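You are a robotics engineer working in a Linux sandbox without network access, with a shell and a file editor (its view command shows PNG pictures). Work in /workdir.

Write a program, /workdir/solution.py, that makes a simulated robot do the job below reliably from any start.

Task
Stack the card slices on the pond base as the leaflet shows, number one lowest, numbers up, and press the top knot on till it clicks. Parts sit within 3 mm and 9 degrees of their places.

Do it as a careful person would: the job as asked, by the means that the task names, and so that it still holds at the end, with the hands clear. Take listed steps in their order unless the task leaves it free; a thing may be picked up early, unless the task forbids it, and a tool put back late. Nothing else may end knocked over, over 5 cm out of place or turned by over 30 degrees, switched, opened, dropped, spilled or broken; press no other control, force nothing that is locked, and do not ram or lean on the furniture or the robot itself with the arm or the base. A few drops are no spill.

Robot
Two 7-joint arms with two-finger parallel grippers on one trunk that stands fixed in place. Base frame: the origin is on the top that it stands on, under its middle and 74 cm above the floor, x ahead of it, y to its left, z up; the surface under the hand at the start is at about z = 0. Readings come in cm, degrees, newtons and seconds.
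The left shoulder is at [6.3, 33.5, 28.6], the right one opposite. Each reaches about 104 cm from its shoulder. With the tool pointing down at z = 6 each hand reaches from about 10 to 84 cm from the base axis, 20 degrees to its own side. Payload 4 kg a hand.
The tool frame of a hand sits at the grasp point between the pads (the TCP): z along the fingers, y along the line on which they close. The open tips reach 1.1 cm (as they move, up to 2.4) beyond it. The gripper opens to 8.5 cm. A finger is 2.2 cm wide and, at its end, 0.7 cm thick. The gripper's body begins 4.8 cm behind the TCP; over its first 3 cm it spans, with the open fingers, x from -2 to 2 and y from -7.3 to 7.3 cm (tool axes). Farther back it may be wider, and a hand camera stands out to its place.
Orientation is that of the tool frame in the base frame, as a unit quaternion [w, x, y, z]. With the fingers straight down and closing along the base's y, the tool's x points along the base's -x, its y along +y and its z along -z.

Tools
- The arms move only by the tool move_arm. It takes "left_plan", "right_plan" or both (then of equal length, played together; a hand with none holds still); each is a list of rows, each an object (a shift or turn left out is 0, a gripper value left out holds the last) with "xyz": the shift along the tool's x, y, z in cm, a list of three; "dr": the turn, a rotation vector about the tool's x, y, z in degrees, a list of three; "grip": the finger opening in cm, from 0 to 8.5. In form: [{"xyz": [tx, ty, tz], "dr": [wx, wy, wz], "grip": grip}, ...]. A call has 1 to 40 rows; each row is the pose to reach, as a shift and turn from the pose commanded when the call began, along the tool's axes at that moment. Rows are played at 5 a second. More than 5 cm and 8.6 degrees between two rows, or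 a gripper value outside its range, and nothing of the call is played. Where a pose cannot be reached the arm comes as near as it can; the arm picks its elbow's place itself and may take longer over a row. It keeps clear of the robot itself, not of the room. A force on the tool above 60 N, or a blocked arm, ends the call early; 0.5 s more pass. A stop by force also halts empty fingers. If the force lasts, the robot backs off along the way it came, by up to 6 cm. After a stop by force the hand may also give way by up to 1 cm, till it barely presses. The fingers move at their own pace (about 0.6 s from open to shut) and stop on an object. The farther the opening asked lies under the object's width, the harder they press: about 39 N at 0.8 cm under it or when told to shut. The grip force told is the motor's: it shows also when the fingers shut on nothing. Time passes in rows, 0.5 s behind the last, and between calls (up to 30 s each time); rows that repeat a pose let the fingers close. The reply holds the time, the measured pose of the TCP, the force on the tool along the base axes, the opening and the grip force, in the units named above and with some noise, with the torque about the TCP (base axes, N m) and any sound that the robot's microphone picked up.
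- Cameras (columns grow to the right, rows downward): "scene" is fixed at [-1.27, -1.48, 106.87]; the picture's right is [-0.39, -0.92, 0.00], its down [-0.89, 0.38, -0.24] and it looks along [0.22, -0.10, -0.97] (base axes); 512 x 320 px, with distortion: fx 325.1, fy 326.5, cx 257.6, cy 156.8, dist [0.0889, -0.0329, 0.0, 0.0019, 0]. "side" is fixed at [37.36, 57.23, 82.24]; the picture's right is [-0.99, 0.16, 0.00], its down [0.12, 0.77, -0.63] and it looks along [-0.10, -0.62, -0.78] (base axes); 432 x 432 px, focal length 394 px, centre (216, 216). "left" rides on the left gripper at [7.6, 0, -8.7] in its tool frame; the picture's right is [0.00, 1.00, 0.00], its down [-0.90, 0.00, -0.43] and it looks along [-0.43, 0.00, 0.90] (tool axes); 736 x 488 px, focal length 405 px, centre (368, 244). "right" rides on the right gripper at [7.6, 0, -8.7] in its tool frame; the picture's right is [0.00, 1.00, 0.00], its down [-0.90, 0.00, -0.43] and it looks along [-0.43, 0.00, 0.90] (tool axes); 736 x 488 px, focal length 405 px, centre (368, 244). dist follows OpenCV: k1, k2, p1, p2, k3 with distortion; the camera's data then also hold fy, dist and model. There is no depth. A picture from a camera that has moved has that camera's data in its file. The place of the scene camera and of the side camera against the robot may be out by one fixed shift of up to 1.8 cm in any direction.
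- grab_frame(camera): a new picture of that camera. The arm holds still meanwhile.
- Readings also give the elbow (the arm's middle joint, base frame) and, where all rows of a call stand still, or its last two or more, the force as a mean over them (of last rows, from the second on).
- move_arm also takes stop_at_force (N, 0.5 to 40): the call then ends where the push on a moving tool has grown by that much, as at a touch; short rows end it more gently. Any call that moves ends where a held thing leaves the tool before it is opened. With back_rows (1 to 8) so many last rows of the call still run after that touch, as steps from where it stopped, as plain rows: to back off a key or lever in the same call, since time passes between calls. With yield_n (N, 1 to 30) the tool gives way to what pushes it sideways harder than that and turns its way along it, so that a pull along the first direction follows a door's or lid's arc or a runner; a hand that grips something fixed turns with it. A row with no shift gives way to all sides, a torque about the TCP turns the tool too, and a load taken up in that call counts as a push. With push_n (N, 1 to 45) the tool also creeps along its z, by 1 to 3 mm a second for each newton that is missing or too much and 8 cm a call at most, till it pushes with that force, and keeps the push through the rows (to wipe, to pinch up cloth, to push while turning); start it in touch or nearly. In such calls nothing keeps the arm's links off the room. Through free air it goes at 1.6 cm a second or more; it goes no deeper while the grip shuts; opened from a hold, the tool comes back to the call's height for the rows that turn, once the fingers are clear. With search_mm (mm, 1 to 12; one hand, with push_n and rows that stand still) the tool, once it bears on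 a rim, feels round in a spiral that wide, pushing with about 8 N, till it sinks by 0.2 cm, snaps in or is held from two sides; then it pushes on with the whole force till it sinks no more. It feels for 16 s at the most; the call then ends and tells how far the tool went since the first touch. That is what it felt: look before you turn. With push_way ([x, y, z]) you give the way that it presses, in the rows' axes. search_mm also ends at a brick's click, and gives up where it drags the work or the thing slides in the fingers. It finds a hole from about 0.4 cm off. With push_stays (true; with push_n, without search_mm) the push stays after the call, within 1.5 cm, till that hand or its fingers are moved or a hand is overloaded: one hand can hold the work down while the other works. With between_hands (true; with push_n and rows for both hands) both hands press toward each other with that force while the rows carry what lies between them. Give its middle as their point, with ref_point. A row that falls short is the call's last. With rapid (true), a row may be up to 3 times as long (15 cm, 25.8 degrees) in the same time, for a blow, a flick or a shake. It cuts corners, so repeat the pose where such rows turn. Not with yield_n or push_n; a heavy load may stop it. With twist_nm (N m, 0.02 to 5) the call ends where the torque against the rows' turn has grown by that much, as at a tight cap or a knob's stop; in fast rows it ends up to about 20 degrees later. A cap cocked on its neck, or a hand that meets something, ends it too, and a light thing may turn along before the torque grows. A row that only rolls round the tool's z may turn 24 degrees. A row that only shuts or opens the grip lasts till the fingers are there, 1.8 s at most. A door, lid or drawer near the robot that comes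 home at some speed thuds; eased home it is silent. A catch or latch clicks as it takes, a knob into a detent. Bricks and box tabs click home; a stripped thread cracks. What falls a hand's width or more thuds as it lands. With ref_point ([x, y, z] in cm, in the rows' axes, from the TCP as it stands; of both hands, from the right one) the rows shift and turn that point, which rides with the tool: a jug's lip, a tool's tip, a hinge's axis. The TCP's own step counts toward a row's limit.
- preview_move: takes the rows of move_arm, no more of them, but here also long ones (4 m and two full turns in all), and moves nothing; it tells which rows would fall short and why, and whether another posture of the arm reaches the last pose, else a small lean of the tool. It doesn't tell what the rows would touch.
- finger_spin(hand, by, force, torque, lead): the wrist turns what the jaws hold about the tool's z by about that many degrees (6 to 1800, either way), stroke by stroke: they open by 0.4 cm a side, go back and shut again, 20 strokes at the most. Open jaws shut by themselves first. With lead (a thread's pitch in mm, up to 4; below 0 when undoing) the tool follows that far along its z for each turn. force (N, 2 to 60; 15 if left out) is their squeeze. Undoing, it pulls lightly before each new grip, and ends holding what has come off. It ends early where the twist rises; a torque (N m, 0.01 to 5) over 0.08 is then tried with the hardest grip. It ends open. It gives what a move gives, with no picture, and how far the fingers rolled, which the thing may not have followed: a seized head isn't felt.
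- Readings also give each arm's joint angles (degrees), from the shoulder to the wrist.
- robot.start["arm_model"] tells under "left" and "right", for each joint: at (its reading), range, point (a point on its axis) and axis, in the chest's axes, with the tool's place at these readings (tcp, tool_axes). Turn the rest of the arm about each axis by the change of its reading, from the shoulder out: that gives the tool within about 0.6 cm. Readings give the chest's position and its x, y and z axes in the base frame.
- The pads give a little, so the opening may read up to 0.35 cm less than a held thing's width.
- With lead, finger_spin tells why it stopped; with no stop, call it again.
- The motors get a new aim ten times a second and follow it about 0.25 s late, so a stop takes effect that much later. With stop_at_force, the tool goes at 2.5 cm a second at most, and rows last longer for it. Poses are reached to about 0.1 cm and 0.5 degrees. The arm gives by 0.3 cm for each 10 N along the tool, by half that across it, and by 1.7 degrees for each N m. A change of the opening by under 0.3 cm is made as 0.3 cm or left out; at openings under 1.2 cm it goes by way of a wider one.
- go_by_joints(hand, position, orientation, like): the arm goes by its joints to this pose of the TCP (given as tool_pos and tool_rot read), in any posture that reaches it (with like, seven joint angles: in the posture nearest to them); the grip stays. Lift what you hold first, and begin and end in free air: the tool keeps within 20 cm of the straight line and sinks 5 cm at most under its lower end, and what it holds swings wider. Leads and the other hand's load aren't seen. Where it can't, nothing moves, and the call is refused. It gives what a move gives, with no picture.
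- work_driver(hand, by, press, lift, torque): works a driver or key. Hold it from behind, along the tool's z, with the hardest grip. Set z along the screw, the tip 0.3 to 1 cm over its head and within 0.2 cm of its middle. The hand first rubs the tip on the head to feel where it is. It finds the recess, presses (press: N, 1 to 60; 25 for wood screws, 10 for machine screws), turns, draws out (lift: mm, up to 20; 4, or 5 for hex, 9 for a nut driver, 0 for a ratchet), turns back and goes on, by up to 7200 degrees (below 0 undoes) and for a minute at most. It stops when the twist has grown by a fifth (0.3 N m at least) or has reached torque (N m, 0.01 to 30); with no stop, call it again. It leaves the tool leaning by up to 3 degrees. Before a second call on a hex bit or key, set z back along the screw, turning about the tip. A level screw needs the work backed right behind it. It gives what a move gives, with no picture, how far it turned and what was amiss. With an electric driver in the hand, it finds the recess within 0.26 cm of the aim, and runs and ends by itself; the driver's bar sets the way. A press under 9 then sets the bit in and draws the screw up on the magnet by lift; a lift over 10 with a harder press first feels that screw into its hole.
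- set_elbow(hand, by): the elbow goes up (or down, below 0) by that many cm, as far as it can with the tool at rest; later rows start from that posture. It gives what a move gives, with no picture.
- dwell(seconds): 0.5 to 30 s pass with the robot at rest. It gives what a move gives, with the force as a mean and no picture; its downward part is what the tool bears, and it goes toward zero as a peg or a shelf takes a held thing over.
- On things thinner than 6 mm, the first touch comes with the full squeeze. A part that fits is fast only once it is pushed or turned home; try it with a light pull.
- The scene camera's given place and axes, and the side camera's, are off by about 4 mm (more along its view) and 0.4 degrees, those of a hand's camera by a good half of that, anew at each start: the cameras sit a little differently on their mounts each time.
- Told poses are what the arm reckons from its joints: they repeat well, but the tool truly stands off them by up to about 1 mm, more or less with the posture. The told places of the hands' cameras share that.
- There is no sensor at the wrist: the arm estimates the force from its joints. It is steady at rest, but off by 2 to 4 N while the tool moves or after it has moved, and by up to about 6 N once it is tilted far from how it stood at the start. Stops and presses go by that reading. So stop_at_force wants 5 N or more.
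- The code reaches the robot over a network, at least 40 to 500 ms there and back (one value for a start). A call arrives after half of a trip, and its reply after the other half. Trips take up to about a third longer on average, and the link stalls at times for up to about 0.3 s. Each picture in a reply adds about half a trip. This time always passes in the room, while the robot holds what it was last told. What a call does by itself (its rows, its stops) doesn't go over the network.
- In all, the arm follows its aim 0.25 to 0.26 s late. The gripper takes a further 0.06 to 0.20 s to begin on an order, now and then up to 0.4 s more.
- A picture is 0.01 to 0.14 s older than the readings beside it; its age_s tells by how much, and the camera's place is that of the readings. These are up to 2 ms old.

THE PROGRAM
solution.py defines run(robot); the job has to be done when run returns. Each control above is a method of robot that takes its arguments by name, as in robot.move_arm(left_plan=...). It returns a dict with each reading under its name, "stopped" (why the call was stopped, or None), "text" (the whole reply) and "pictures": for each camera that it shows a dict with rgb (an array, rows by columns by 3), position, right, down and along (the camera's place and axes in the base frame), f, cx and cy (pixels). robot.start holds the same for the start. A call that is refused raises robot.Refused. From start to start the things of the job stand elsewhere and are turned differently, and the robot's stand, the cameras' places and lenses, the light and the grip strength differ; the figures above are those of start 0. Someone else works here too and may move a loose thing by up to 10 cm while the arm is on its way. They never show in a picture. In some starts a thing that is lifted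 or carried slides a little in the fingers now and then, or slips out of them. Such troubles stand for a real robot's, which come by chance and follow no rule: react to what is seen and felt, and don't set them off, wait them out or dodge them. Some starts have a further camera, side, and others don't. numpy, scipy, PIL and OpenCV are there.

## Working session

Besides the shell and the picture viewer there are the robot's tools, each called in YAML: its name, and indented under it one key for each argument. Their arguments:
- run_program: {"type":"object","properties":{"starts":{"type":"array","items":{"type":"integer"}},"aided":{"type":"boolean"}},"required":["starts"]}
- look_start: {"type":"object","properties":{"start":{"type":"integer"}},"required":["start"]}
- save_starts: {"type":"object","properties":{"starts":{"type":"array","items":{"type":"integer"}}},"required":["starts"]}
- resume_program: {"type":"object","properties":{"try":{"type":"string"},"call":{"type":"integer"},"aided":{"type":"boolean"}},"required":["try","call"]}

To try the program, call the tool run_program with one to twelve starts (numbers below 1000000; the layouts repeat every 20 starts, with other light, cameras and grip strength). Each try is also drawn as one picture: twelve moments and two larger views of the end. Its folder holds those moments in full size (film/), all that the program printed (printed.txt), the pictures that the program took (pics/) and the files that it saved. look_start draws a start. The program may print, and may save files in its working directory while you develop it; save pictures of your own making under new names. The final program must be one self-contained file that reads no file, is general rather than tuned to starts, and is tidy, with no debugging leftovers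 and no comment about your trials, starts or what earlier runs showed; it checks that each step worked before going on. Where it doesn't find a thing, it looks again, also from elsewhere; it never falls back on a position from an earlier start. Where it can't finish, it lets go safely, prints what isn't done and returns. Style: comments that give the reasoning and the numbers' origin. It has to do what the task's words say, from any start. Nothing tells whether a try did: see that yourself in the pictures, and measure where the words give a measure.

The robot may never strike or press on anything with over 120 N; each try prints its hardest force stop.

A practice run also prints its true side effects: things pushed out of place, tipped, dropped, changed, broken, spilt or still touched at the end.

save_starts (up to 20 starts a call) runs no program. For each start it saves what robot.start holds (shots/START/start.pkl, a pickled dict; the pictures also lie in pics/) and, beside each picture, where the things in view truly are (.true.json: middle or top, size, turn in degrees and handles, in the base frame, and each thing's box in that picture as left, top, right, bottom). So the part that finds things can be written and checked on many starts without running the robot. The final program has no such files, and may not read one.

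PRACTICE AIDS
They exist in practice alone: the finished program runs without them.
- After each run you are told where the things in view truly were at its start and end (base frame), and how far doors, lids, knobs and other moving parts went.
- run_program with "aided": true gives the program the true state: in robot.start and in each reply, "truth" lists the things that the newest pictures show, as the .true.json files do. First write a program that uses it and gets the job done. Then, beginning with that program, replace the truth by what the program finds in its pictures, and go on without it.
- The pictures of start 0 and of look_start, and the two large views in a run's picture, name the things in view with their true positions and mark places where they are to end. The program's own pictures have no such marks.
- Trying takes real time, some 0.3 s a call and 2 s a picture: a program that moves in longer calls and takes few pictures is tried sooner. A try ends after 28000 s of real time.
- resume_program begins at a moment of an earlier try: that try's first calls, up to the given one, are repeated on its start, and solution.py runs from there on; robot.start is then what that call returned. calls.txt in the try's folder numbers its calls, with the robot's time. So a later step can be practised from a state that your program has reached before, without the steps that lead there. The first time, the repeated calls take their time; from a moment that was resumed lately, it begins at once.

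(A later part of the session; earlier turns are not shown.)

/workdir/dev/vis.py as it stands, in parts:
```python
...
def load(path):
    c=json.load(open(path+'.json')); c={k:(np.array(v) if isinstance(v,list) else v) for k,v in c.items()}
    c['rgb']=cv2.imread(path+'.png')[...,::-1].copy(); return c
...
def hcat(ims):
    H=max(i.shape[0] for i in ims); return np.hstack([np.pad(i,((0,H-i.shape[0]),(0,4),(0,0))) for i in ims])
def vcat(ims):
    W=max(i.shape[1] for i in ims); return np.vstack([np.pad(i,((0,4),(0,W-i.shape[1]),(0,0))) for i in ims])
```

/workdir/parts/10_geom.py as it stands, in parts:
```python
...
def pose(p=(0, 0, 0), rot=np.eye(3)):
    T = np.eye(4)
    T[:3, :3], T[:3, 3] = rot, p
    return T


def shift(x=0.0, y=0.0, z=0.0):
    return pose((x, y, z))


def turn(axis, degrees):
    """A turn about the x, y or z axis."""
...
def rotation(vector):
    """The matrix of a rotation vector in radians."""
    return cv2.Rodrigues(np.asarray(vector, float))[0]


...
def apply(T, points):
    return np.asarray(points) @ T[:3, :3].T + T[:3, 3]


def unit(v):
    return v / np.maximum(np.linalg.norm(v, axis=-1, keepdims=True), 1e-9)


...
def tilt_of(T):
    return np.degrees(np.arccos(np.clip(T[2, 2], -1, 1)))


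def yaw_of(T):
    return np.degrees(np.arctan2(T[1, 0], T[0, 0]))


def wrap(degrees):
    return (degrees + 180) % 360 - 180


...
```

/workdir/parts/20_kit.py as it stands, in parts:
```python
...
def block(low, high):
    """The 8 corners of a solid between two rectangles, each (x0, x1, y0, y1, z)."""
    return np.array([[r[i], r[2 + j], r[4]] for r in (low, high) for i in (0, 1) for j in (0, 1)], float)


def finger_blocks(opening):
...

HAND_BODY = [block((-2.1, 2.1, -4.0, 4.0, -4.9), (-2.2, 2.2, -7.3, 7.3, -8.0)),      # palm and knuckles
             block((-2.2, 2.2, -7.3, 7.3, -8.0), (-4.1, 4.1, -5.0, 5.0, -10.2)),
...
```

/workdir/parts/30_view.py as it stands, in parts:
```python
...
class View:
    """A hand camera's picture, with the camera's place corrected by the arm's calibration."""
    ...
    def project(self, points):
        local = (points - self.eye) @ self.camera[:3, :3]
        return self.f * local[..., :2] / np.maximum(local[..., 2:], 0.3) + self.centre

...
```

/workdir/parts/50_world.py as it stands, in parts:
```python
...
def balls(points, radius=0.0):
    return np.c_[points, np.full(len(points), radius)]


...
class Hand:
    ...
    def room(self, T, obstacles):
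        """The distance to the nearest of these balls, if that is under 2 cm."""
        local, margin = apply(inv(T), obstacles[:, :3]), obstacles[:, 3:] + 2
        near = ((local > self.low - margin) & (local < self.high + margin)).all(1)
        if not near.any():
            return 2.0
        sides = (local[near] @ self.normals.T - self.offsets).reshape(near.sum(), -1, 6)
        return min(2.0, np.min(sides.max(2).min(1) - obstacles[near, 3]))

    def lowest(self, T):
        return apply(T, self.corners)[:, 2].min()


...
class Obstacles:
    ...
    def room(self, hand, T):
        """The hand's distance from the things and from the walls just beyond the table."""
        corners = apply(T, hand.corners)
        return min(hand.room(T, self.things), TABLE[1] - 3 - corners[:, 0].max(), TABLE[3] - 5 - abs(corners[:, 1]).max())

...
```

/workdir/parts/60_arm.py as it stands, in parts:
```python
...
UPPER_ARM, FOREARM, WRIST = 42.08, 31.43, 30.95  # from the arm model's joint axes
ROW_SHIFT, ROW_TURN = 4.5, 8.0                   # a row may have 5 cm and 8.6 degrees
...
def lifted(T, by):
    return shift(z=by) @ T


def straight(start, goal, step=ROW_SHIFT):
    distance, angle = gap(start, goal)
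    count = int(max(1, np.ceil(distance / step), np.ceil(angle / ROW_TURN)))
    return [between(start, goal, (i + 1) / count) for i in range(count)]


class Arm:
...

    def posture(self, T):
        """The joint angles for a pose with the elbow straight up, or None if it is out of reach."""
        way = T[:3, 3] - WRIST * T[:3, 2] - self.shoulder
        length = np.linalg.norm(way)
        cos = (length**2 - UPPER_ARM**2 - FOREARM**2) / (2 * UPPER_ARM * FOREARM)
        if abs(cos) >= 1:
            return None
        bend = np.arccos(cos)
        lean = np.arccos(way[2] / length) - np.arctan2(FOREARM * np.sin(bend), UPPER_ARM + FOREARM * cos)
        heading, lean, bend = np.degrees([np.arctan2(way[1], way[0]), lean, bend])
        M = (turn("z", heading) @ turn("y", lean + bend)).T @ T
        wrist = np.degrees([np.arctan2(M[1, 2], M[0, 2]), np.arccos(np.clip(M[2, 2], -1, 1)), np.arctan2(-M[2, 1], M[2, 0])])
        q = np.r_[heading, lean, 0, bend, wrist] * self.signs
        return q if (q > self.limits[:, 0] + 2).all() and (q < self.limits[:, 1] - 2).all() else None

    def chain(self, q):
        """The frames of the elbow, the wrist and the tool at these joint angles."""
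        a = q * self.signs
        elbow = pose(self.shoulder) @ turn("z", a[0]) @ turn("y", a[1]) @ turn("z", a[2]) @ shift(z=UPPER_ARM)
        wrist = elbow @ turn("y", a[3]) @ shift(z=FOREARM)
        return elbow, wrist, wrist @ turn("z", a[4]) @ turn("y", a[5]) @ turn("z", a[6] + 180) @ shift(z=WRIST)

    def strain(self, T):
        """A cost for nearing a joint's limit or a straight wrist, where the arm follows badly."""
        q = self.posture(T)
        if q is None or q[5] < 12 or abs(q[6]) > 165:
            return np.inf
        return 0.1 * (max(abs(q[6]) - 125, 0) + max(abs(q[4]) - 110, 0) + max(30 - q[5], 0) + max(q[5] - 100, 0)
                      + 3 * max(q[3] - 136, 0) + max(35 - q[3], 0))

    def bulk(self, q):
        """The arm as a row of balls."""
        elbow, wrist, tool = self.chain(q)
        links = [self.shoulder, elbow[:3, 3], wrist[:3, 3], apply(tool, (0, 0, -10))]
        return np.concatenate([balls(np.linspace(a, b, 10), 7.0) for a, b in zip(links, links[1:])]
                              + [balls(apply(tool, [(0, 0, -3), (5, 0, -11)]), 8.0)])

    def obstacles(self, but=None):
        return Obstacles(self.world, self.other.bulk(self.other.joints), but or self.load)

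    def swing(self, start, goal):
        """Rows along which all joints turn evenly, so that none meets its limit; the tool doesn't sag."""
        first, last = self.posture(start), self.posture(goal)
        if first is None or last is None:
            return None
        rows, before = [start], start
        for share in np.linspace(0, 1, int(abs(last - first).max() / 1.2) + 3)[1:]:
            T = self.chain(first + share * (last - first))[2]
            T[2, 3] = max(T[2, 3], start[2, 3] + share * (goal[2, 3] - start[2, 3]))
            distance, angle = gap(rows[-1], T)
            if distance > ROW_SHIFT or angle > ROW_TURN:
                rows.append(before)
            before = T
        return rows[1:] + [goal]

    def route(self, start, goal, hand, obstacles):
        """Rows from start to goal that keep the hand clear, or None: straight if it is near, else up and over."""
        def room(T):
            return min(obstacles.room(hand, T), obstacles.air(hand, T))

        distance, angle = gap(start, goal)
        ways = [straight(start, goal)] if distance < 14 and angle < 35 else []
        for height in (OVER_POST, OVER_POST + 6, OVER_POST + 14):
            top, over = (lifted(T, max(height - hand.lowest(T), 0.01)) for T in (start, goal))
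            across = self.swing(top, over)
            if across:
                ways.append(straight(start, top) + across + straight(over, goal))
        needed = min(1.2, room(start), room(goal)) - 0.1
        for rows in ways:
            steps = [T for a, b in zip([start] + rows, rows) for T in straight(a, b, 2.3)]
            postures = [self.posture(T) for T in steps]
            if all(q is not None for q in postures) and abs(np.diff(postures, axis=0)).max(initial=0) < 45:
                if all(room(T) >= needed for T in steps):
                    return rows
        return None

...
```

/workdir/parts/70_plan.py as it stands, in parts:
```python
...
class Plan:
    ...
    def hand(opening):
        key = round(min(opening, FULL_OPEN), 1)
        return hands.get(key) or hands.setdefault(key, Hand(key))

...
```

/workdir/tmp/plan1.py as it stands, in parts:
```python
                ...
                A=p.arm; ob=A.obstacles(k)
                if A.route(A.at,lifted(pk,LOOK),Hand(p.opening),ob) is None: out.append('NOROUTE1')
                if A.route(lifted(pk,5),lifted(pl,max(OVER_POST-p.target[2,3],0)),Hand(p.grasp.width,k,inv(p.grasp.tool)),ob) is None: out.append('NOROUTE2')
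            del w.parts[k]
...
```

View /workdir/start0/pics/000_side.png

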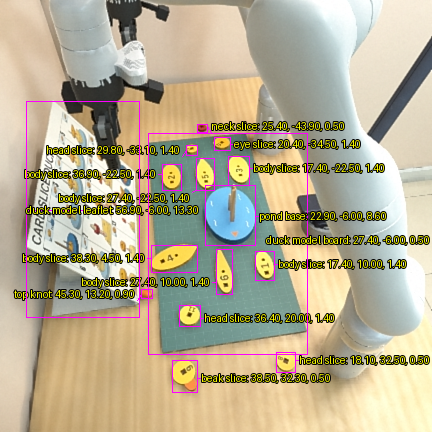

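```bash
cd /workdir && cat solution.py | head -60; cat tmp/mont.py tmp/hand1.py; ls runs/003_start0/pics | grep -v json | tr '\n' ' '; cat dev/vis.py
```

```text
import sys; sys.path.insert(0,'/workdir/dev')
from arm0 import *
def run(robot):
    sys.stdout=open("log.txt","w",buffering=1)
    robot=Rec(robot)
    try: main(robot)
    finally: robot.save()
def aimat(t,dist,yaw,pitch=0):
    T=hand_pose((0,0,0),yaw,pitch); return pose(np.array(t)-apply(T@MOUNT,[0,-0.1*dist,dist]))@T
def main(robot):
    T={NUM[tuple(th['size'][:2])]:th for th in robot.start['truth']}
    L=Arm(robot,'left');R=Arm(robot,'right')
    park={L:hand_pose((32,40,34),90,8),R:hand_pose((32,-36,34),-90,8)}
    for A in (L,R):
        A.line(shift(z=max(0,34-A.aim[2,3]))@A.aim)
        q=A.ik(A.aim)
        if q is None or np.abs(q-A.joints).max()>25:
            A.jump(A.aim if q is not None else hand_pose(A.aim[:3,3],20 if A is L else -20))
        A.travel(park[A]); A.look()
    L.travel(hand_pose((32,12,34),90,8)); L.look(); L.travel(park[L])
    R.travel(hand_pose((32,-10,34),-90,8)); R.look()
    R.travel(park[R])
    P=np.array(T['P']['centre']); rng=np.random.default_rng(int(robot.start['left_tool_pos'][0]*100))
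    for A,ks in ((L,[1,6,4,8,11,9,13]),(R,[2,3,5,7,12,10])):
        for k in ks:
            if k not in T: continue
            c=np.array(T[k]['centre']); best=[]
            for yaw in range(-180,180,30):
                for pitch in (0,15,30):
                    G=aimat(c,17,yaw,pitch); q=A.ik(G)
                    if q is None or A.ik(shift(z=14)@G) is None or np.linalg.norm(G[:2,3]-P[:2]-[0,3])<13 or q[3]>141 or abs(q[6])>160: continue
                    if (G@MOUNT)[0,3]>P[0]+21 or G[0,3]>P[0]+22: continue
                    if k==13 and abs(yaw)>40: continue
                    best.append((pitch+abs(q[6]-A.joints[6])*.1+rng.random()*10,yaw,pitch))
            if not best: continue
            _,yaw,pitch=min(best); G=aimat(c,17,yaw,pitch)
            A.travel(shift(z=14)@G)
            if k in (13,7,9,10,11,12) : A.look()
            A.line(G); A.look(); A.line(shift(z=14)@G)
        A.travel(hand_pose(P+[0,0,12],-90 if A is R else 90,0) ,grip=5); A.look()
        A.line(shift(x=4,y=2)@A.aim); A.look()
        A.travel(park[A],grip=8.5)
import sys,cv2,numpy as np
out=sys.argv[1]; cols=int(sys.argv[2]); rot=sys.argv[3]=='r'
ims=[cv2.imread(f) for f in sys.argv[4:]]
if rot: ims=[i[::-1,::-1].copy() for i in ims]
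H=max(i.shape[0] for i in ims);W=max(i.shape[1] for i in ims)
rows=(len(ims)+cols-1)//cols
big=np.zeros((H*rows,W*cols,3),np.uint8)
for j,im in enumerate(ims):
    cv2.putText(im,sys.argv[4+j].split('/')[-1],(5,15),0,0.5,(255,0,255),1)
    big[(j//cols)*H:(j//cols)*H+im.shape[0],(j%cols)*W:(j%cols)*W+im.shape[1]]=im
cv2.imwrite(out,big)
exec(open('/workdir/dev/load.py').read())
st,log=pickle.load(open('runs/003_start0/log.pkl','rb')); mount,_=pickle.load(open('tmp/cal0.pkl','rb'))
last=st; ims=[]
for i,(n,k,rep) in enumerate(log):
    if n=='grab_frame' and k['camera']=='left' and i+1 in (174,176,178,180,185,188,194,200):
        v=View(rep['pictures']['left'],mount['left'],8.5)
        w,x,y,z=last['right_tool_rot']; T=pose(last['right_tool_pos'],Rotation.from_quat([x,y,z,w]).as_matrix())
        im=cv2.resize((255*(v.image[...,::-1]/255)**.6).astype(np.uint8),None,fx=1.5,fy=1.5)
        for b in finger_blocks(last['right_opening'])+HAND_BODY:
            cv2.polylines(im,[cv2.convexHull(np.round((v.project(apply(T,b))+.5)*1.5).astype(np.int32))],True,(255,0,255),1)
        ims.append(im[:,300:810]); print(i+1,last['right_opening'],apply(inv(T),v.eye))
    elif 'left_opening' in rep: last=rep
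cv2.imwrite('tmp/m.png',vcat([hcat(ims[:4]),hcat(ims[4:])]))
000_left.png 000_right.png 000_scene.png 000_side.png 004_scene.png 005_left.png 006_right.png 010_left.png 015_left.png 020_left.png 025_left.png 030_left.png 035_left.png 040_left.png 045_left.png 050_left.png 055_left.png 060_left.png 065_left.png 077_right.png 084_left.png 089_left.png 094_left.png 099_left.png 104_left.png 108_left.png 116_right.png 120_right.png 125_right.png 130_right.png 135_right.png 139_right.png 144_right.png 148_right.png 153_right.png 157_right.png 162_right.png 167_right.png 174_left.png 176_left.png 178_left.png 180_left.png 182_left.png 183_right.png 185_left.png 186_right.png 188_left.png 189_right.png 191_left.png 192_right.png 194_left.png 195_right.png 197_left.png 198_right.png 200_left.png 201_right.png import numpy as np, cv2, json, pickle
def load(path):
    c=json.load(open(path+'.json')); c={k:(np.array(v) if isinstance(v,list) else v) for k,v in c.items()}
    c['rgb']=cv2.imread(path+'.png')[...,::-1].copy(); return c
def proj(c,X):
    d=np.asarray(X,float)-c['position']; z=d@c['along']; x=d@c['right']/z; y=d@c['down']/z
    if 'dist' in c:
        k1,k2,p1,p2,k3=c['dist']; r=x*x+y*y; g=1+k1*r+k2*r*r+k3*r**3
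        x,y=x*g+2*p1*x*y+p2*(r+2*x*x),y*g+p1*(r+2*y*y)+2*p2*x*y
    return np.stack([c['f']*x+c['cx'],c.get('fy',c['f'])*y+c['cy']],-1)
def rect(c,o,ex,ey,xr,yr,s,grid=1,gain=1,off=0.5):
    xs=np.arange(xr[0],xr[1],1/s); ys=np.arange(yr[1],yr[0],-1/s)
    X=np.array(o)+xs[None,:,None]*np.array(ex)+ys[:,None,None]*np.array(ey)
    uv=(proj(c,X)-off).astype(np.float32)
    im=cv2.remap(c['rgb'],uv[...,0],uv[...,1],cv2.INTER_CUBIC)
    im=np.clip(255*(im/255.)**(1/gain),0,255).astype(np.uint8)[...,::-1].copy()
    if grid:
        ov=im.copy()
        for x in np.arange(np.ceil(xr[0]/grid),xr[1]/grid)*grid:
            u=int(round((x-xr[0])*s)); cv2.line(ov,(u,0),(u,im.shape[0]),(255,0,255),1); cv2.putText(im,'%g'%round(x,2),(u+1,10),0,0.35,(0,0,255),1)
        for y in np.arange(np.ceil(yr[0]/grid),yr[1]/grid)*grid:
            v=int(round((yr[1]-y)*s)); cv2.line(ov,(0,v),(im.shape[1],v),(255,0,255),1); cv2.putText(im,'%g'%round(y,2),(1,v-1),0,0.35,(0,0,255),1)
        im=cv2.addWeighted(im,0.7,ov,0.3,0)
    return im
def hcat(ims):
    H=max(i.shape[0] for i in ims); return np.hstack([np.pad(i,((0,H-i.shape[0]),(0,4),(0,0))) for i in ims])
def vcat(ims):
    W=max(i.shape[1] for i in ims); return np.vstack([np.pad(i,((0,4),(0,W-i.shape[1]),(0,0))) for i in ims])
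```

```bash
cd /workdir && cat > tmp/hand1.py <<'EOF'
exec(open('/workdir/dev/load.py').read())
st,log=pickle.load(open('runs/003_start0/log.pkl','rb')); mount,_=pickle.load(open('tmp/cal0.pkl','rb'))
last=st; L=[]
for i,(n,k,rep) in enumerate(log):
    if n=='grab_frame' and k['camera']=='left': L.append((rep,last))
    elif 'left_opening' in rep: last=rep
ims=[]
for rep,last in [L[i] for i in (-10,-9,-8,-7,-5,-4,-3,-1)]:
        v=View(rep['pictures']['left'],mount['left'],8.5)
        w,x,y,z=last['right_tool_rot']; T=pose(last['right_tool_pos'],Rotation.from_quat([x,y,z,w]).as_matrix())
        im=cv2.resize((255*(v.image[...,::-1]/255)**.6).astype(np.uint8),None,fx=1.5,fy=1.5)
        for b in finger_blocks(last['right_opening'])+HAND_BODY:
            cv2.polylines(im,[cv2.convexHull(np.round((v.project(apply(T,b))+.5)*1.5).astype(np.int32))],True,(255,0,255),1)
        ims.append(im[:,300:810]); print(last['right_opening'],apply(inv(T),v.eye))
cv2.imwrite('tmp/m.png',vcat([hcat(ims[:4]),hcat(ims[4:])]))
EOF
python3 tmp/hand1.py
```

```text
4.03 [ 0.006 32.019 -5.957]
4.03 [32.031 -0.043 -5.923]
0.0 [32.031 -0.043 -5.923]
0.0 [32.031 -0.043 -5.923]
3.01 [32.031 -0.043 -5.923]
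4.48 [32.031 -0.043 -5.923]
6.02 [32.031 -0.043 -5.923]
8.48 [32.031 -0.043 -5.923]
```

View /workdir/tmp/m.png

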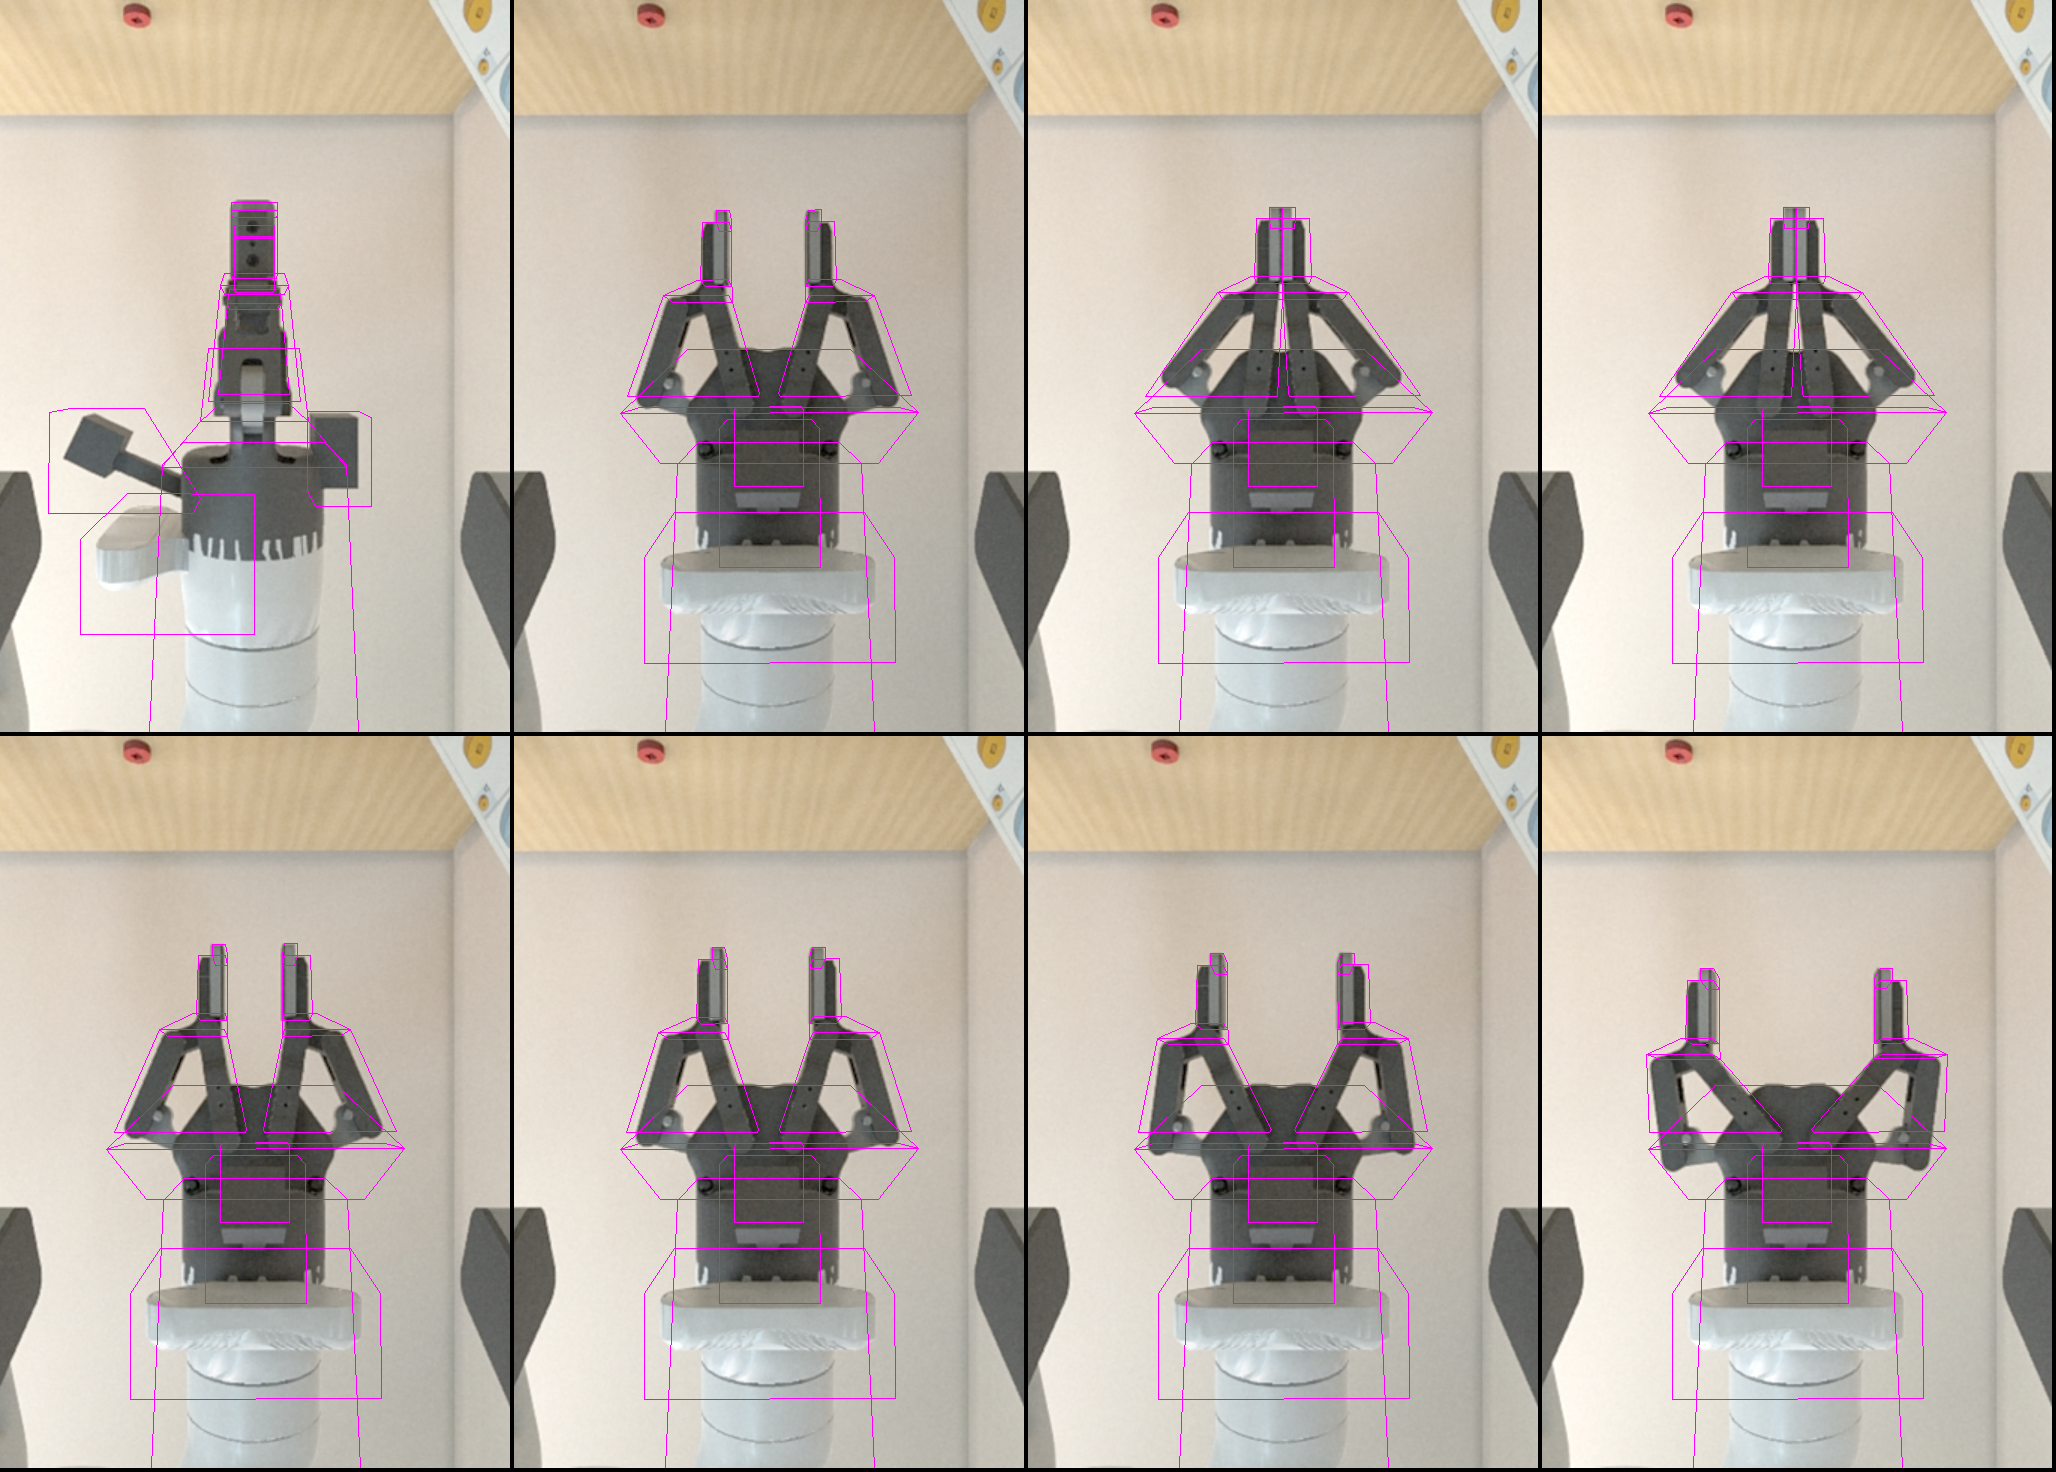

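```bash
cd /workdir && python3 - <<'EOF'
import re
s=open('parts/20_kit.py').read()
i=s.index('HAND_BODY = [')
s=s[:i]+'''HAND_BODY = [block((-1.8, 1.8, -2.4, 2.4, -4.9), (-2.0, 2.0, -4.4, 4.4, -7.2)),      # palm
             block((-2.0, 2.0, -7.2, 7.2, -7.2), (-2.0, 2.0, -7.2, 7.2, -8.8)),      # knuckles
             block((-2.0, 2.0, -4.4, 4.4, -8.8), (-3.8, 3.8, -3.8, 3.8, -10.1)),
             block((-3.8, 3.8, -3.8, 3.8, -10.1), (-4.8, 4.8, -4.8, 4.8, -35.0)),    # wrist
             block((-5.5, -3.0, -1.8, 1.8, -8.4), (-5.5, -3.0, -1.8, 1.8, -12.4)),   # plug
             block((6.6, 9.9, -1.5, 1.5, -8.2), (3.8, 9.9, -1.5, 1.5, -13.0)),       # camera
             block((0.0, 7.4, -4.7, 4.7, -13.7), (0.0, 7.4, -4.7, 4.7, -17.3))]      # the arm's own sensor head
'''
open('parts/20_kit.py','w').write(s)
s=open('parts/50_world.py').read()
s=s.replace('''        return min(2.0, np.min(sides.max(2).min(1) - obstacles[near, 3]))''','''        beyond = np.maximum(np.maximum(sides[..., ::2], sides[..., 1::2]), 0)  # each pair of opposite faces
        return min(2.0, np.min(np.linalg.norm(beyond, axis=2).min(1) - obstacles[near, 3]))''')
open('parts/50_world.py','w').write(s)
s=open('parts/60_arm.py').read()
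a=s.index('    def posture(self, T):'); b=s.index('    def chain(self, q):')
s=s[:a]+'''    def posture(self, T):
        """The joint angles for a pose with the elbow straight up, or None if it is out of reach."""
        way = T[:3, 3] - WRIST * T[:3, 2] - self.shoulder
        length = np.linalg.norm(way)
        cos = (length**2 - UPPER_ARM**2 - FOREARM**2) / (2 * UPPER_ARM * FOREARM)
        if abs(cos) >= 1:
            return None
        bend = np.arccos(cos)
        lean = np.arccos(way[2] / length) - np.arctan2(FOREARM * np.sin(bend), UPPER_ARM + FOREARM * cos)
        heading, lean, bend = np.degrees([np.arctan2(way[1], way[0]), lean, bend])
        M = (turn("z", heading) @ turn("y", lean + bend)).T @ T
        side = np.degrees(np.arctan2(M[1, 2], M[0, 2]))
        flex = tilt_of(M)
        roll = np.degrees(np.arctan2(M[0, 1] - M[1, 0], -M[0, 0] - M[1, 1]))  # of the fifth and last joint together
        if abs(side) > 90 and flex < 60:  # a nearly straight wrist bends backwards rather than turning round
            side, flex = wrap(side + 180), -flex
        q = np.r_[heading, lean, 0, bend, side, flex, roll - side] * self.signs
        return q if (q[:6] > self.limits[:6, 0] + 2).all() and (q[:6] < self.limits[:6, 1] - 2).all() else None

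'''+s[b:]
a=s.index('    def strain(self, T):'); b=s.index('    def bulk(self, q):')
s=s[:a]+'''    def strain(self, T):
        """A cost for nearing a joint's limit or a straight wrist, where the arm follows badly."""
        q = self.posture(T)
        if q is None:
            return np.inf
        # With a straight wrist the fifth and last joints share one axis, and the elbow makes up for it.
        roll = abs(q[6] + q[4] * np.interp(abs(q[5]), (10, 25), (1, 0)))
        if max(roll, abs(q[6] + q[4])) > 165:
            return np.inf
        return 0.1 * (max(roll - 125, 0) + max(abs(q[4]) - 80, 0) + 0.6 * max(25 - q[5], 0) + max(q[5] - 100, 0)
                      + 3 * max(q[3] - 136, 0) + max(35 - q[3], 0))

'''+s[b:]
a=s.index('    def swing(self, start, goal):'); b=s.index('    def route(self')
s=s[:a]+'''    def polar(self, T):
        """A pose as the wrist's bearing and distance from the shoulder, the TCP's height, and a lean and roll."""
        x, y, _ = T[:3, 3] - WRIST * T[:3, 2] - self.shoulder
        bearing = np.degrees(np.arctan2(y, x))
        M = turn("z", -bearing) @ T @ DOWN
        lean = unit(np.cross(UP, M[:3, 2])) * np.radians(tilt_of(M))
        return np.r_[bearing, np.hypot(x, y), T[2, 3], lean[:2], yaw_of(rotation(-lean) @ M[:3, :3])]

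    def swing(self, start, goal):
        """Rows that swing about the shoulder, so that the wrist keeps its distance and doesn't wind up."""
        first, last = self.polar(start), self.polar(goal)
        rows, before = [start], start
        for bearing, distance, height, x, y, roll in np.linspace(first, last, 160)[1:]:
            T = (pose(self.shoulder) @ turn("z", bearing) @ pose((distance, 0, 0), rotation((x, y, 0)))
                 @ turn("z", roll) @ DOWN @ shift(z=WRIST))
            T[2, 3] = height
            distance, angle = gap(rows[-1], T)
            if distance > ROW_SHIFT or angle > ROW_TURN:
                rows.append(before)
            before = T
        return rows[1:] + [goal]

'''+s[b:]
s=s.replace('''            across = self.swing(top, over)
            if across:
                ways.append(straight(start, top) + across + straight(over, goal))
''','''            ways.append(straight(start, top) + self.swing(top, over) + straight(over, goal))
''')
s=s.replace('''            postures = [self.posture(T) for T in steps]
            if all(q is not None for q in postures) and abs(np.diff(postures, axis=0)).max(initial=0) < 45:
                if all(room(T) >= needed for T in steps):
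                    return rows
''','''            if all(self.posture(T) is not None and room(T) >= needed for T in steps):
                return rows
''')
s=s.replace('balls(np.linspace(a, b, 10), 7.0)','balls(np.linspace(a, b, 12), 6.0)')
open('parts/60_arm.py','w').write(s)
EOF
cat > tmp/k1.py <<'EOF'
exec(open('/workdir/dev/load.py').read())
class R: pass
r=R(); r.start=pickle.load(open('shots/1/start.pkl','rb'))
rng=np.random.default_rng(0)
for side in ('left','right'):
  A=Arm(r,side,None); print(A.joints,A.posture(A.at))
  e=[]
  for i in range(500):
    T=pose(rng.uniform((10,-50,0),(55,50,30)))@turn('z',rng.uniform(-180,180))@turn('y',rng.uniform(0,90))@turn('z',rng.uniform(-180,180))@DOWN
    q=A.posture(T)
    if q is not None: e.append(gap(A.chain(q)[2],T)+(abs(wrap(A.polar(T)[5])),abs(q[4]+q[6]),180-tilt_of(T))+gap(A.swing(A.park,T)[-2],T))
  e=np.array(e); print(e.max(0),len(e)); print(np.percentile(abs(e[:,2]-e[:,3]),[50,90,99,100]))
EOF
python3 tmp/k1.py; export OMP_NUM_THREADS=1; (python3 tmp/plan1.py 0 > tmp/o0 & python3 tmp/plan1.py 1 > tmp/o1; wait; sort -n tmp/o0 tmp/o1)
```

```text
[-12.8  23.7 -35.3  90.3  14.2  70.6 155. ] [ 11.651  19.672   0.     91.232   0.     69.096 168.349]
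[  0.      0.    179.964 179.848  89.072   4.467   7.984] 309
[ 92.713 156.686 173.281 178.234]
[-37.3  39.7 -81.1  91.6  39.5  83.2 133.1] [  8.683  16.997  -0.     93.143   0.121  69.877 171.275]
[  0.      0.    179.411 179.634  89.896   4.496   7.815] 314
[100.215 158.844 175.845 178.473]
0 1:L2/30/30 2:R1/10/10 3:L1/20/20 NOROUTE1 NOROUTE2 4:L1/10/10 5:L1/10/10 NOROUTE2 6:L1/10/10 7:R2/30/30 8:R1/10/10 NOROUTE2 9:L0/0/0 10:L1/10/10 NOROUTE1 NOROUTE2 11:L0/0/0 12:R1/10/10 13:L3/8/80 8s
1 1:L2/30/30 2:R1/10/10 3:L1/20/20 4:L1/10/10 5:R1/10/10 6:L1/10/10 7:R1/20/20 8:L1/20/20 9:L0/0/0 10:L0/0/0 11:L0/0/0 12:R0/0/0 13:L2/0/90 7s
2 1:L2/30/30 2:R1/10/10 3:L1/20/20 4:L1/10/10 5:L1/10/10 6:L1/10/10 7:R1/20/20 8:R0/0/0 NOROUTE1 NOROUTE2 9:L0/0/0 10:L1/20/20 NOROUTE2 11:L0/14/0 12:R0/0/0 13:L2/0/90 6s
3 1:L2/30/30 2:L3/20/20 3:R1/10/10 4:L1/10/10 5:R1/10/10 6:L1/10/10 7:R1/21/20 8:L1/20/20 9:L0/0/0 10:L0/0/0 11:L1/18/20 12:R0/29/0 13:R2/0/90 NOROUTE2 9s
4 1:L2/30/30 2:R1/10/10 3:L3/10/10 NOROUTE2 4:R1/10/10 5:R1/10/10 6:L1/10/10 7:R1/20/20 8:R0/0/0 NOROUTE1 NOROUTE2 9:L0/0/0 10:R1/10/10 11:L0/19/0 12:R0/0/0 13:RELAYR6/0/2 8s
5 1:L2/40/40 2:R1/10/10 3:L1/20/20 4:L1/10/10 5:L1/10/10 6:R1/10/10 NOROUTE1 NOROUTE2 7:R1/20/20 8:RELAYL2/40/40 9:L1/19/20 10:L0/0/0 NOROUTE2 11:L0/0/0 12:L0/0/0 NOROUTE1 NOROUTE2 13:RELAYL6/0/35 19s
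6 1:R1/10/10 2:L3/20/20 3:L1/20/20 4:L1/10/10 5:L1/10/10 6:R1/10/10 NOROUTE1 NOROUTE2 7:R1/20/20 8:L2/40/40 9:L0/0/0 10:L3/35/50 NOROUTE1 NOROUTE2 11:L0/0/0 12:R0/0/0 13:L2/0/90 7s
7 1:R1/10/10 NOROUTE1 2:R1/10/10 3:L1/20/20 4:L1/10/10 5:L1/10/10 6:L1/20/20 7:R1/20/20 8:L1/20/20 9:L0/0/0 10:R2/24/40 11:L0/0/0 12:R0/0/0 13:RELAYR6/0/16 NOROUTE1 NOROUTE2 10s
8 1:L2/30/30 2:R1/10/10 3:L3/10/10 NOROUTE2 4:L1/10/10 5:R1/10/10 6:L1/10/10 7:R1/20/20 8:R0/0/0 NOROUTE1 NOROUTE2 9:L0/0/0 10:R2/32/40 11:L0/0/0 12:R0/0/0 13:R2/0/90 8s
9 1:L2/40/40 2:R1/10/10 3:L1/20/20 4:R1/10/10 5:L1/10/10 6:R1/10/10 NOROUTE1 NOROUTE2 7:R1/18/20 8:L2/30/30 9:L1/13/10 10:L0/0/0 11:L0/0/0 12:R1/9/20 13:R2/8/80 NOROUTE2 8s
10 1:L2/30/30 2:RELAYR10/53/50n 3:L1/20/20 NOROUTE2 4:L1/10/10 5:L1/10/10 6:L1/10/10 7:R1/20/20 8:R0/0/0 NOROUTE1 9:L0/21/0 10:L0/0/0 NOROUTE1 NOROUTE2 11:L1/10/10 12:R0/0/0 13:L2/0/90 17s
11 1:R1/10/10 NOROUTE1 2:R1/10/10 3:L1/20/20 4:L1/10/10 5:L1/10/10 6:L1/20/20 7:R1/20/20 8:L1/20/20 9:L0/0/0 10:R1/20/20 NOROUTE1 NOROUTE2 11:L1/10/10 12:R1/14/10 13:L2/0/90 7s
12 1:L2/30/30 2:R1/10/10 3:R1/10/10 4:L1/10/10 5:L1/10/10 6:L1/10/10 7:R1/20/20 8:L1/20/20 9:L0/0/0 10:L0/0/0 11:L0/0/0 12:R0/0/0 13:L3/2/90 7s
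13 1:R1/10/10 2:R1/10/10 3:L1/20/20 4:L1/10/10 5:L1/10/10 6:R1/10/10 NOROUTE1 NOROUTE2 7:R1/16/20 8:L2/40/40 9:L1/5/10 10:L0/0/0 NOROUTE1 NOROUTE2 11:L0/15/0 12:L0/0/0 NOROUTE1 NOROUTE2 13:R4/58/30 8s
14 1:L2/30/30 2:R1/10/10 3:L1/20/20 4:L1/10/10 5:R1/10/10 6:L1/10/10 7:R1/20/20 8:L1/20/20 9:L0/0/0 10:L0/0/0 NOROUTE1 NOROUTE2 11:L0/0/0 12:R0/0/0 13:L2/0/90 7s
15 1:L2/30/30 2:R1/10/10n 3:L1/20/20 4:L1/10/10 5:L1/10/10 6:RELAYR8/52/50n 7:R1/20/20 8:R1/10/10 NOROUTE1 NOROUTE2 9:L0/0/0 10:L0/0/0 NOROUTE1 NOROUTE2 11:L0/0/0 12:R0/0/0 13:R2/10/80 NOROUTE2 13s
16 1:L2/30/30 2:R1/10/10 3:L1/20/20 4:L1/10/10 5:L1/10/10 6:L1/10/10 7:R1/20/20 8:R1/10/10 NOROUTE1 NOROUTE2 9:L1/14/10 10:L0/0/0 11:L1/9/10 12:R0/0/0 13:RELAYR7/0/2 9s
17 1:R1/10/10 2:R1/10/10 3:L1/20/20 4:L1/10/10 5:L1/10/10 6:R1/10/10 NOROUTE1 NOROUTE2 7:R1/20/20 8:L2/30/30 9:L0/0/0 10:L0/0/0 11:L0/0/0 12:L0/0/0 13:RELAYR10/0/34 9s
18 1:L2/30/30 2:R1/10/10 3:L1/20/20 NOROUTE2 4:L1/10/10 5:L1/10/10 6:L1/10/10 7:R1/20/20 8:R0/0/0 NOROUTE1 9:L0/14/0 10:L1/10/10 NOROUTE1 NOROUTE2 11:L1/10/10 12:R1/20/20 13:L2/2/90 NOROUTE1 NOROUTE2 7s
19 1:L2/30/30 2:R1/10/10 3:L1/20/20 NOROUTE2 4:L1/10/10 5:R1/10/10 6:L1/10/10 7:R1/20/20 8:L1/20/20 9:L0/0/0 10:L1/20/20 11:L0/0/0 12:R1/23/10 13:R2/2/90 7s
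```

```bash
cd /workdir && python3 - <<'EOF'
s=open('parts/60_arm.py').read()
s=s.replace('M = turn("z", -bearing) @ T @ DOWN','M = turn("z", -bearing) @ T @ turn("x", 180)')
s=s.replace('@ turn("z", roll) @ DOWN @ shift(z=WRIST))','@ turn("z", roll) @ turn("x", 180) @ shift(z=WRIST))')
open('parts/60_arm.py','w').write(s)
EOF
python3 tmp/k1.py; export OMP_NUM_THREADS=1; (python3 tmp/plan1.py 0 > tmp/o0 & python3 tmp/plan1.py 1 > tmp/o1; wait; sort -n tmp/o0 tmp/o1 | tr ' ' '\n' | grep -B1 -E "NOROUTE|RELAY|NONE|^[0-9]+$" | grep -v '^--' | tr '\n' ' ')
```

```text
[-12.8  23.7 -35.3  90.3  14.2  70.6 155. ] [ 11.651  19.672   0.     91.232   0.     69.096 168.349]
[  0.      0.    179.874 179.848  89.072   4.467   7.975] 309
[ 6.222 22.106 50.056 64.145]
[-37.3  39.7 -81.1  91.6  39.5  83.2 133.1] [  8.683  16.997  -0.     93.143   0.121  69.877 171.275]
[  0.      0.    179.299 179.634  89.896   4.496   7.963] 314
[ 6.937 21.62  49.388 67.463]
0 3:L1/20/20 NOROUTE1 NOROUTE2 5:L1/10/10 NOROUTE2 8:R1/10/10 NOROUTE2 10:L1/10/10 NOROUTE1 NOROUTE2 8s 1 8s 2 8:R0/0/0 NOROUTE1 NOROUTE2 10:L1/20/20 NOROUTE2 5s 3 13:R2/0/90 NOROUTE2 9s 4 3:L3/10/10 NOROUTE2 8:R0/0/0 NOROUTE1 NOROUTE2 12:R0/0/0 13:RELAYR6/0/2 9s 5 6:R1/10/10 NOROUTE1 NOROUTE2 7:R1/20/20 8:RELAYL2/40/40 10:L0/0/0 NOROUTE2 12:L0/0/0 NOROUTE1 NOROUTE2 13:RELAYL6/0/35 19s 6 6:R1/10/10 NOROUTE1 NOROUTE2 10:L3/35/50 NOROUTE1 NOROUTE2 8s 7 1:R1/10/10 NOROUTE1 12:R0/0/0 13:RELAYR6/0/16 NOROUTE1 NOROUTE2 8s 8 3:L3/10/10 NOROUTE2 8:R0/0/0 NOROUTE1 NOROUTE2 7s 9 6:R1/10/10 NOROUTE1 NOROUTE2 13:R2/8/80 NOROUTE2 7s 10 1:L2/30/30 2:RELAYR10/53/50n 3:L1/20/20 NOROUTE2 8:R0/0/0 NOROUTE1 10:L0/0/0 NOROUTE1 NOROUTE2 11s 11 1:R1/10/10 NOROUTE1 10:R1/20/20 NOROUTE1 NOROUTE2 5s 12 5s 13 6:R1/10/10 NOROUTE1 NOROUTE2 10:L0/0/0 NOROUTE1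 NOROUTE2 12:L0/0/0 NOROUTE1 NOROUTE2 5s 14 10:L0/0/0 NOROUTE1 NOROUTE2 5s 15 5:L1/10/10 6:RELAYR8/52/50n 8:R1/10/10 NOROUTE1 NOROUTE2 10:L0/0/0 NOROUTE1 NOROUTE2 13:R2/10/80 NOROUTE2 10s 16 8:R1/10/10 NOROUTE1 NOROUTE2 12:R0/0/0 13:RELAYR7/0/2 7s 17 6:R1/10/10 NOROUTE1 NOROUTE2 12:L0/0/0 13:RELAYR10/0/34 10s 18 3:L1/20/20 NOROUTE2 8:R0/0/0 NOROUTE1 10:L1/10/10 NOROUTE1 NOROUTE2 13:L2/2/90 NOROUTE1 NOROUTE2 8s 19 3:L1/20/20 NOROUTE2 
```

```bash
cd /workdir && cat > tmp/why.py <<'EOF'
def why(A,start,goal,hand,ob):
    top,over=(lifted(T,max(OVER_POST-hand.lowest(T),0.01)) for T in (start,goal))
    rows=straight(start,top)+A.swing(top,over)+straight(over,goal)
    r=[(hand.room(T,TRUNK),hand.room(T,A.other.bulk(A.other.joints)),ob.room(hand,T),ob.air(hand,T),A.posture(T) is not None) for T in rows]
    r=np.array(r,float); i=np.argmin(r[:,2]); return '(%s at %s %d/%d)'%(r.min(0).round(1),rows[i][:3,3].round(),i,len(rows))
EOF
sed -i "s/out.append('NOROUTE1')/out.append('NOROUTE1'+why(A,A.at,lifted(pk,LOOK),Hand(p.opening),ob))/; s/out.append('NOROUTE2')/out.append('NOROUTE2'+why(A,lifted(pk,5),lifted(pl,max(OVER_POST-p.target[2,3],0)),Hand(p.grasp.width,k,inv(p.grasp.tool)),ob))/; s/^class R: pass/class R: pass\nexec(open('tmp\/why.py').read())/" tmp/plan1.py
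cat > tmp/p.sh <<'EOF'
export OMP_NUM_THREADS=1; python3 tmp/plan1.py 0 > tmp/o0 & python3 tmp/plan1.py 1 > tmp/o1; wait; sort -n tmp/o0 tmp/o1 | python3 -c "
import sys,re
for l in sys.stdin:
    it=re.split(r' (?=\d+:)',l.strip()); print(it[0],' | '.join(x for x in it[1:] if re.search('NO|RELAY',x)))"
EOF
bash tmp/p.sh | head -8
```

```text
0 3:L1/20/20 NOROUTE1([ 1.1 -0.1 -0.1  2.   1. ] at [ 23. -19.  22.] 17/22) NOROUTE2([1.1 0.5 0.5 2.  1. ] at [ 17. -23.  22.] 2/8) | 5:L1/10/10 NOROUTE2([ 2.  -1.7 -1.7  2.   1. ] at [ 27. -22.  13.] 0/8) | 8:R1/10/10 NOROUTE2([ 1.8 -1.7 -1.7  2.   1. ] at [18. 32. 11.] 0/37) | 10:L1/10/10 NOROUTE1([ 1.1 -0.9 -0.9  2.   1. ] at [ 27. -30.  22.] 20/26) NOROUTE2([0.8 0.3 0.3 2.  1. ] at [ 21. -27.  22.] 6/22)
1 
2 8:R0/0/0 NOROUTE1([ 2.  -2.2 -2.2  2.   1. ] at [26. 29. 22.] 20/25) NOROUTE2([ 2.  -0.9 -0.9  2.   1. ] at [22. 32. 13.] 0/10) | 10:L1/20/20 NOROUTE2([1.  0.5 0.5 2.  1. ] at [ 12. -23.  18.] 2/13)
3 13:R2/0/90 NOROUTE2([1.  0.5 0.5 2.  1. ] at [37.  8. 28.] 14/19) 9s
4 3:L3/10/10 NOROUTE2([ 2.  -2.5 -2.5  2.   1. ] at [ 27. -23.  13.] 0/8) | 8:R0/0/0 NOROUTE1([ 1.2 -2.4 -2.4  2.   1. ] at [27. 29. 22.] 20/25) NOROUTE2([ 1.2 -1.8 -1.8  2.   1. ] at [23. 29. 22.] 4/14) | 13:RELAYR6/0/2 9s
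5 6:R1/10/10 NOROUTE1([ 2.  -2.5 -2.5  2.   1. ] at [30. 30. 22.] 20/24) NOROUTE2([ 2.  -2.2 -2.2  2.   1. ] at [27. 31. 22.] 2/8) | 8:RELAYL2/40/40 | 10:L0/0/0 NOROUTE2([-0.9  1.7 -0.9  2.   1. ] at [ 11. -11.  22.] 6/23) | 12:L0/0/0 NOROUTE1([2.  0.1 0.1 2.  1. ] at [ 27. -24.  21.] 18/22) NOROUTE2([2.  0.1 0.1 2.  1. ] at [ 27. -24.  22.] 3/15) | 13:RELAYL6/0/35 18s
6 6:R1/10/10 NOROUTE1([ 2.  -0.1 -0.1  2.   1. ] at [27. 26. 21.] 19/22) NOROUTE2([ 2. -0. -0.  2.  1.] at [27. 26. 22.] 2/8) | 10:L3/35/50 NOROUTE1([1.  0.8 0.8 2.  1. ] at [ 12. -20.  21.] 19/22) NOROUTE2([1.  0.5 0.5 2.  1. ] at [ 12. -20.  23.] 3/14)
7 1:R1/10/10 NOROUTE1([2. 0. 0. 2. 1.] at [28. 26. 22.] 19/24) | 13:RELAYR6/0/16 NOROUTE1([2. 2. 2. 2. 0.] at [ 34. -42.  34.] 0/21) NOROUTE2([ 1.6 -1.1 -1.1  2.   0. ] at [33. 30. 22.] 7/12) 10s
```

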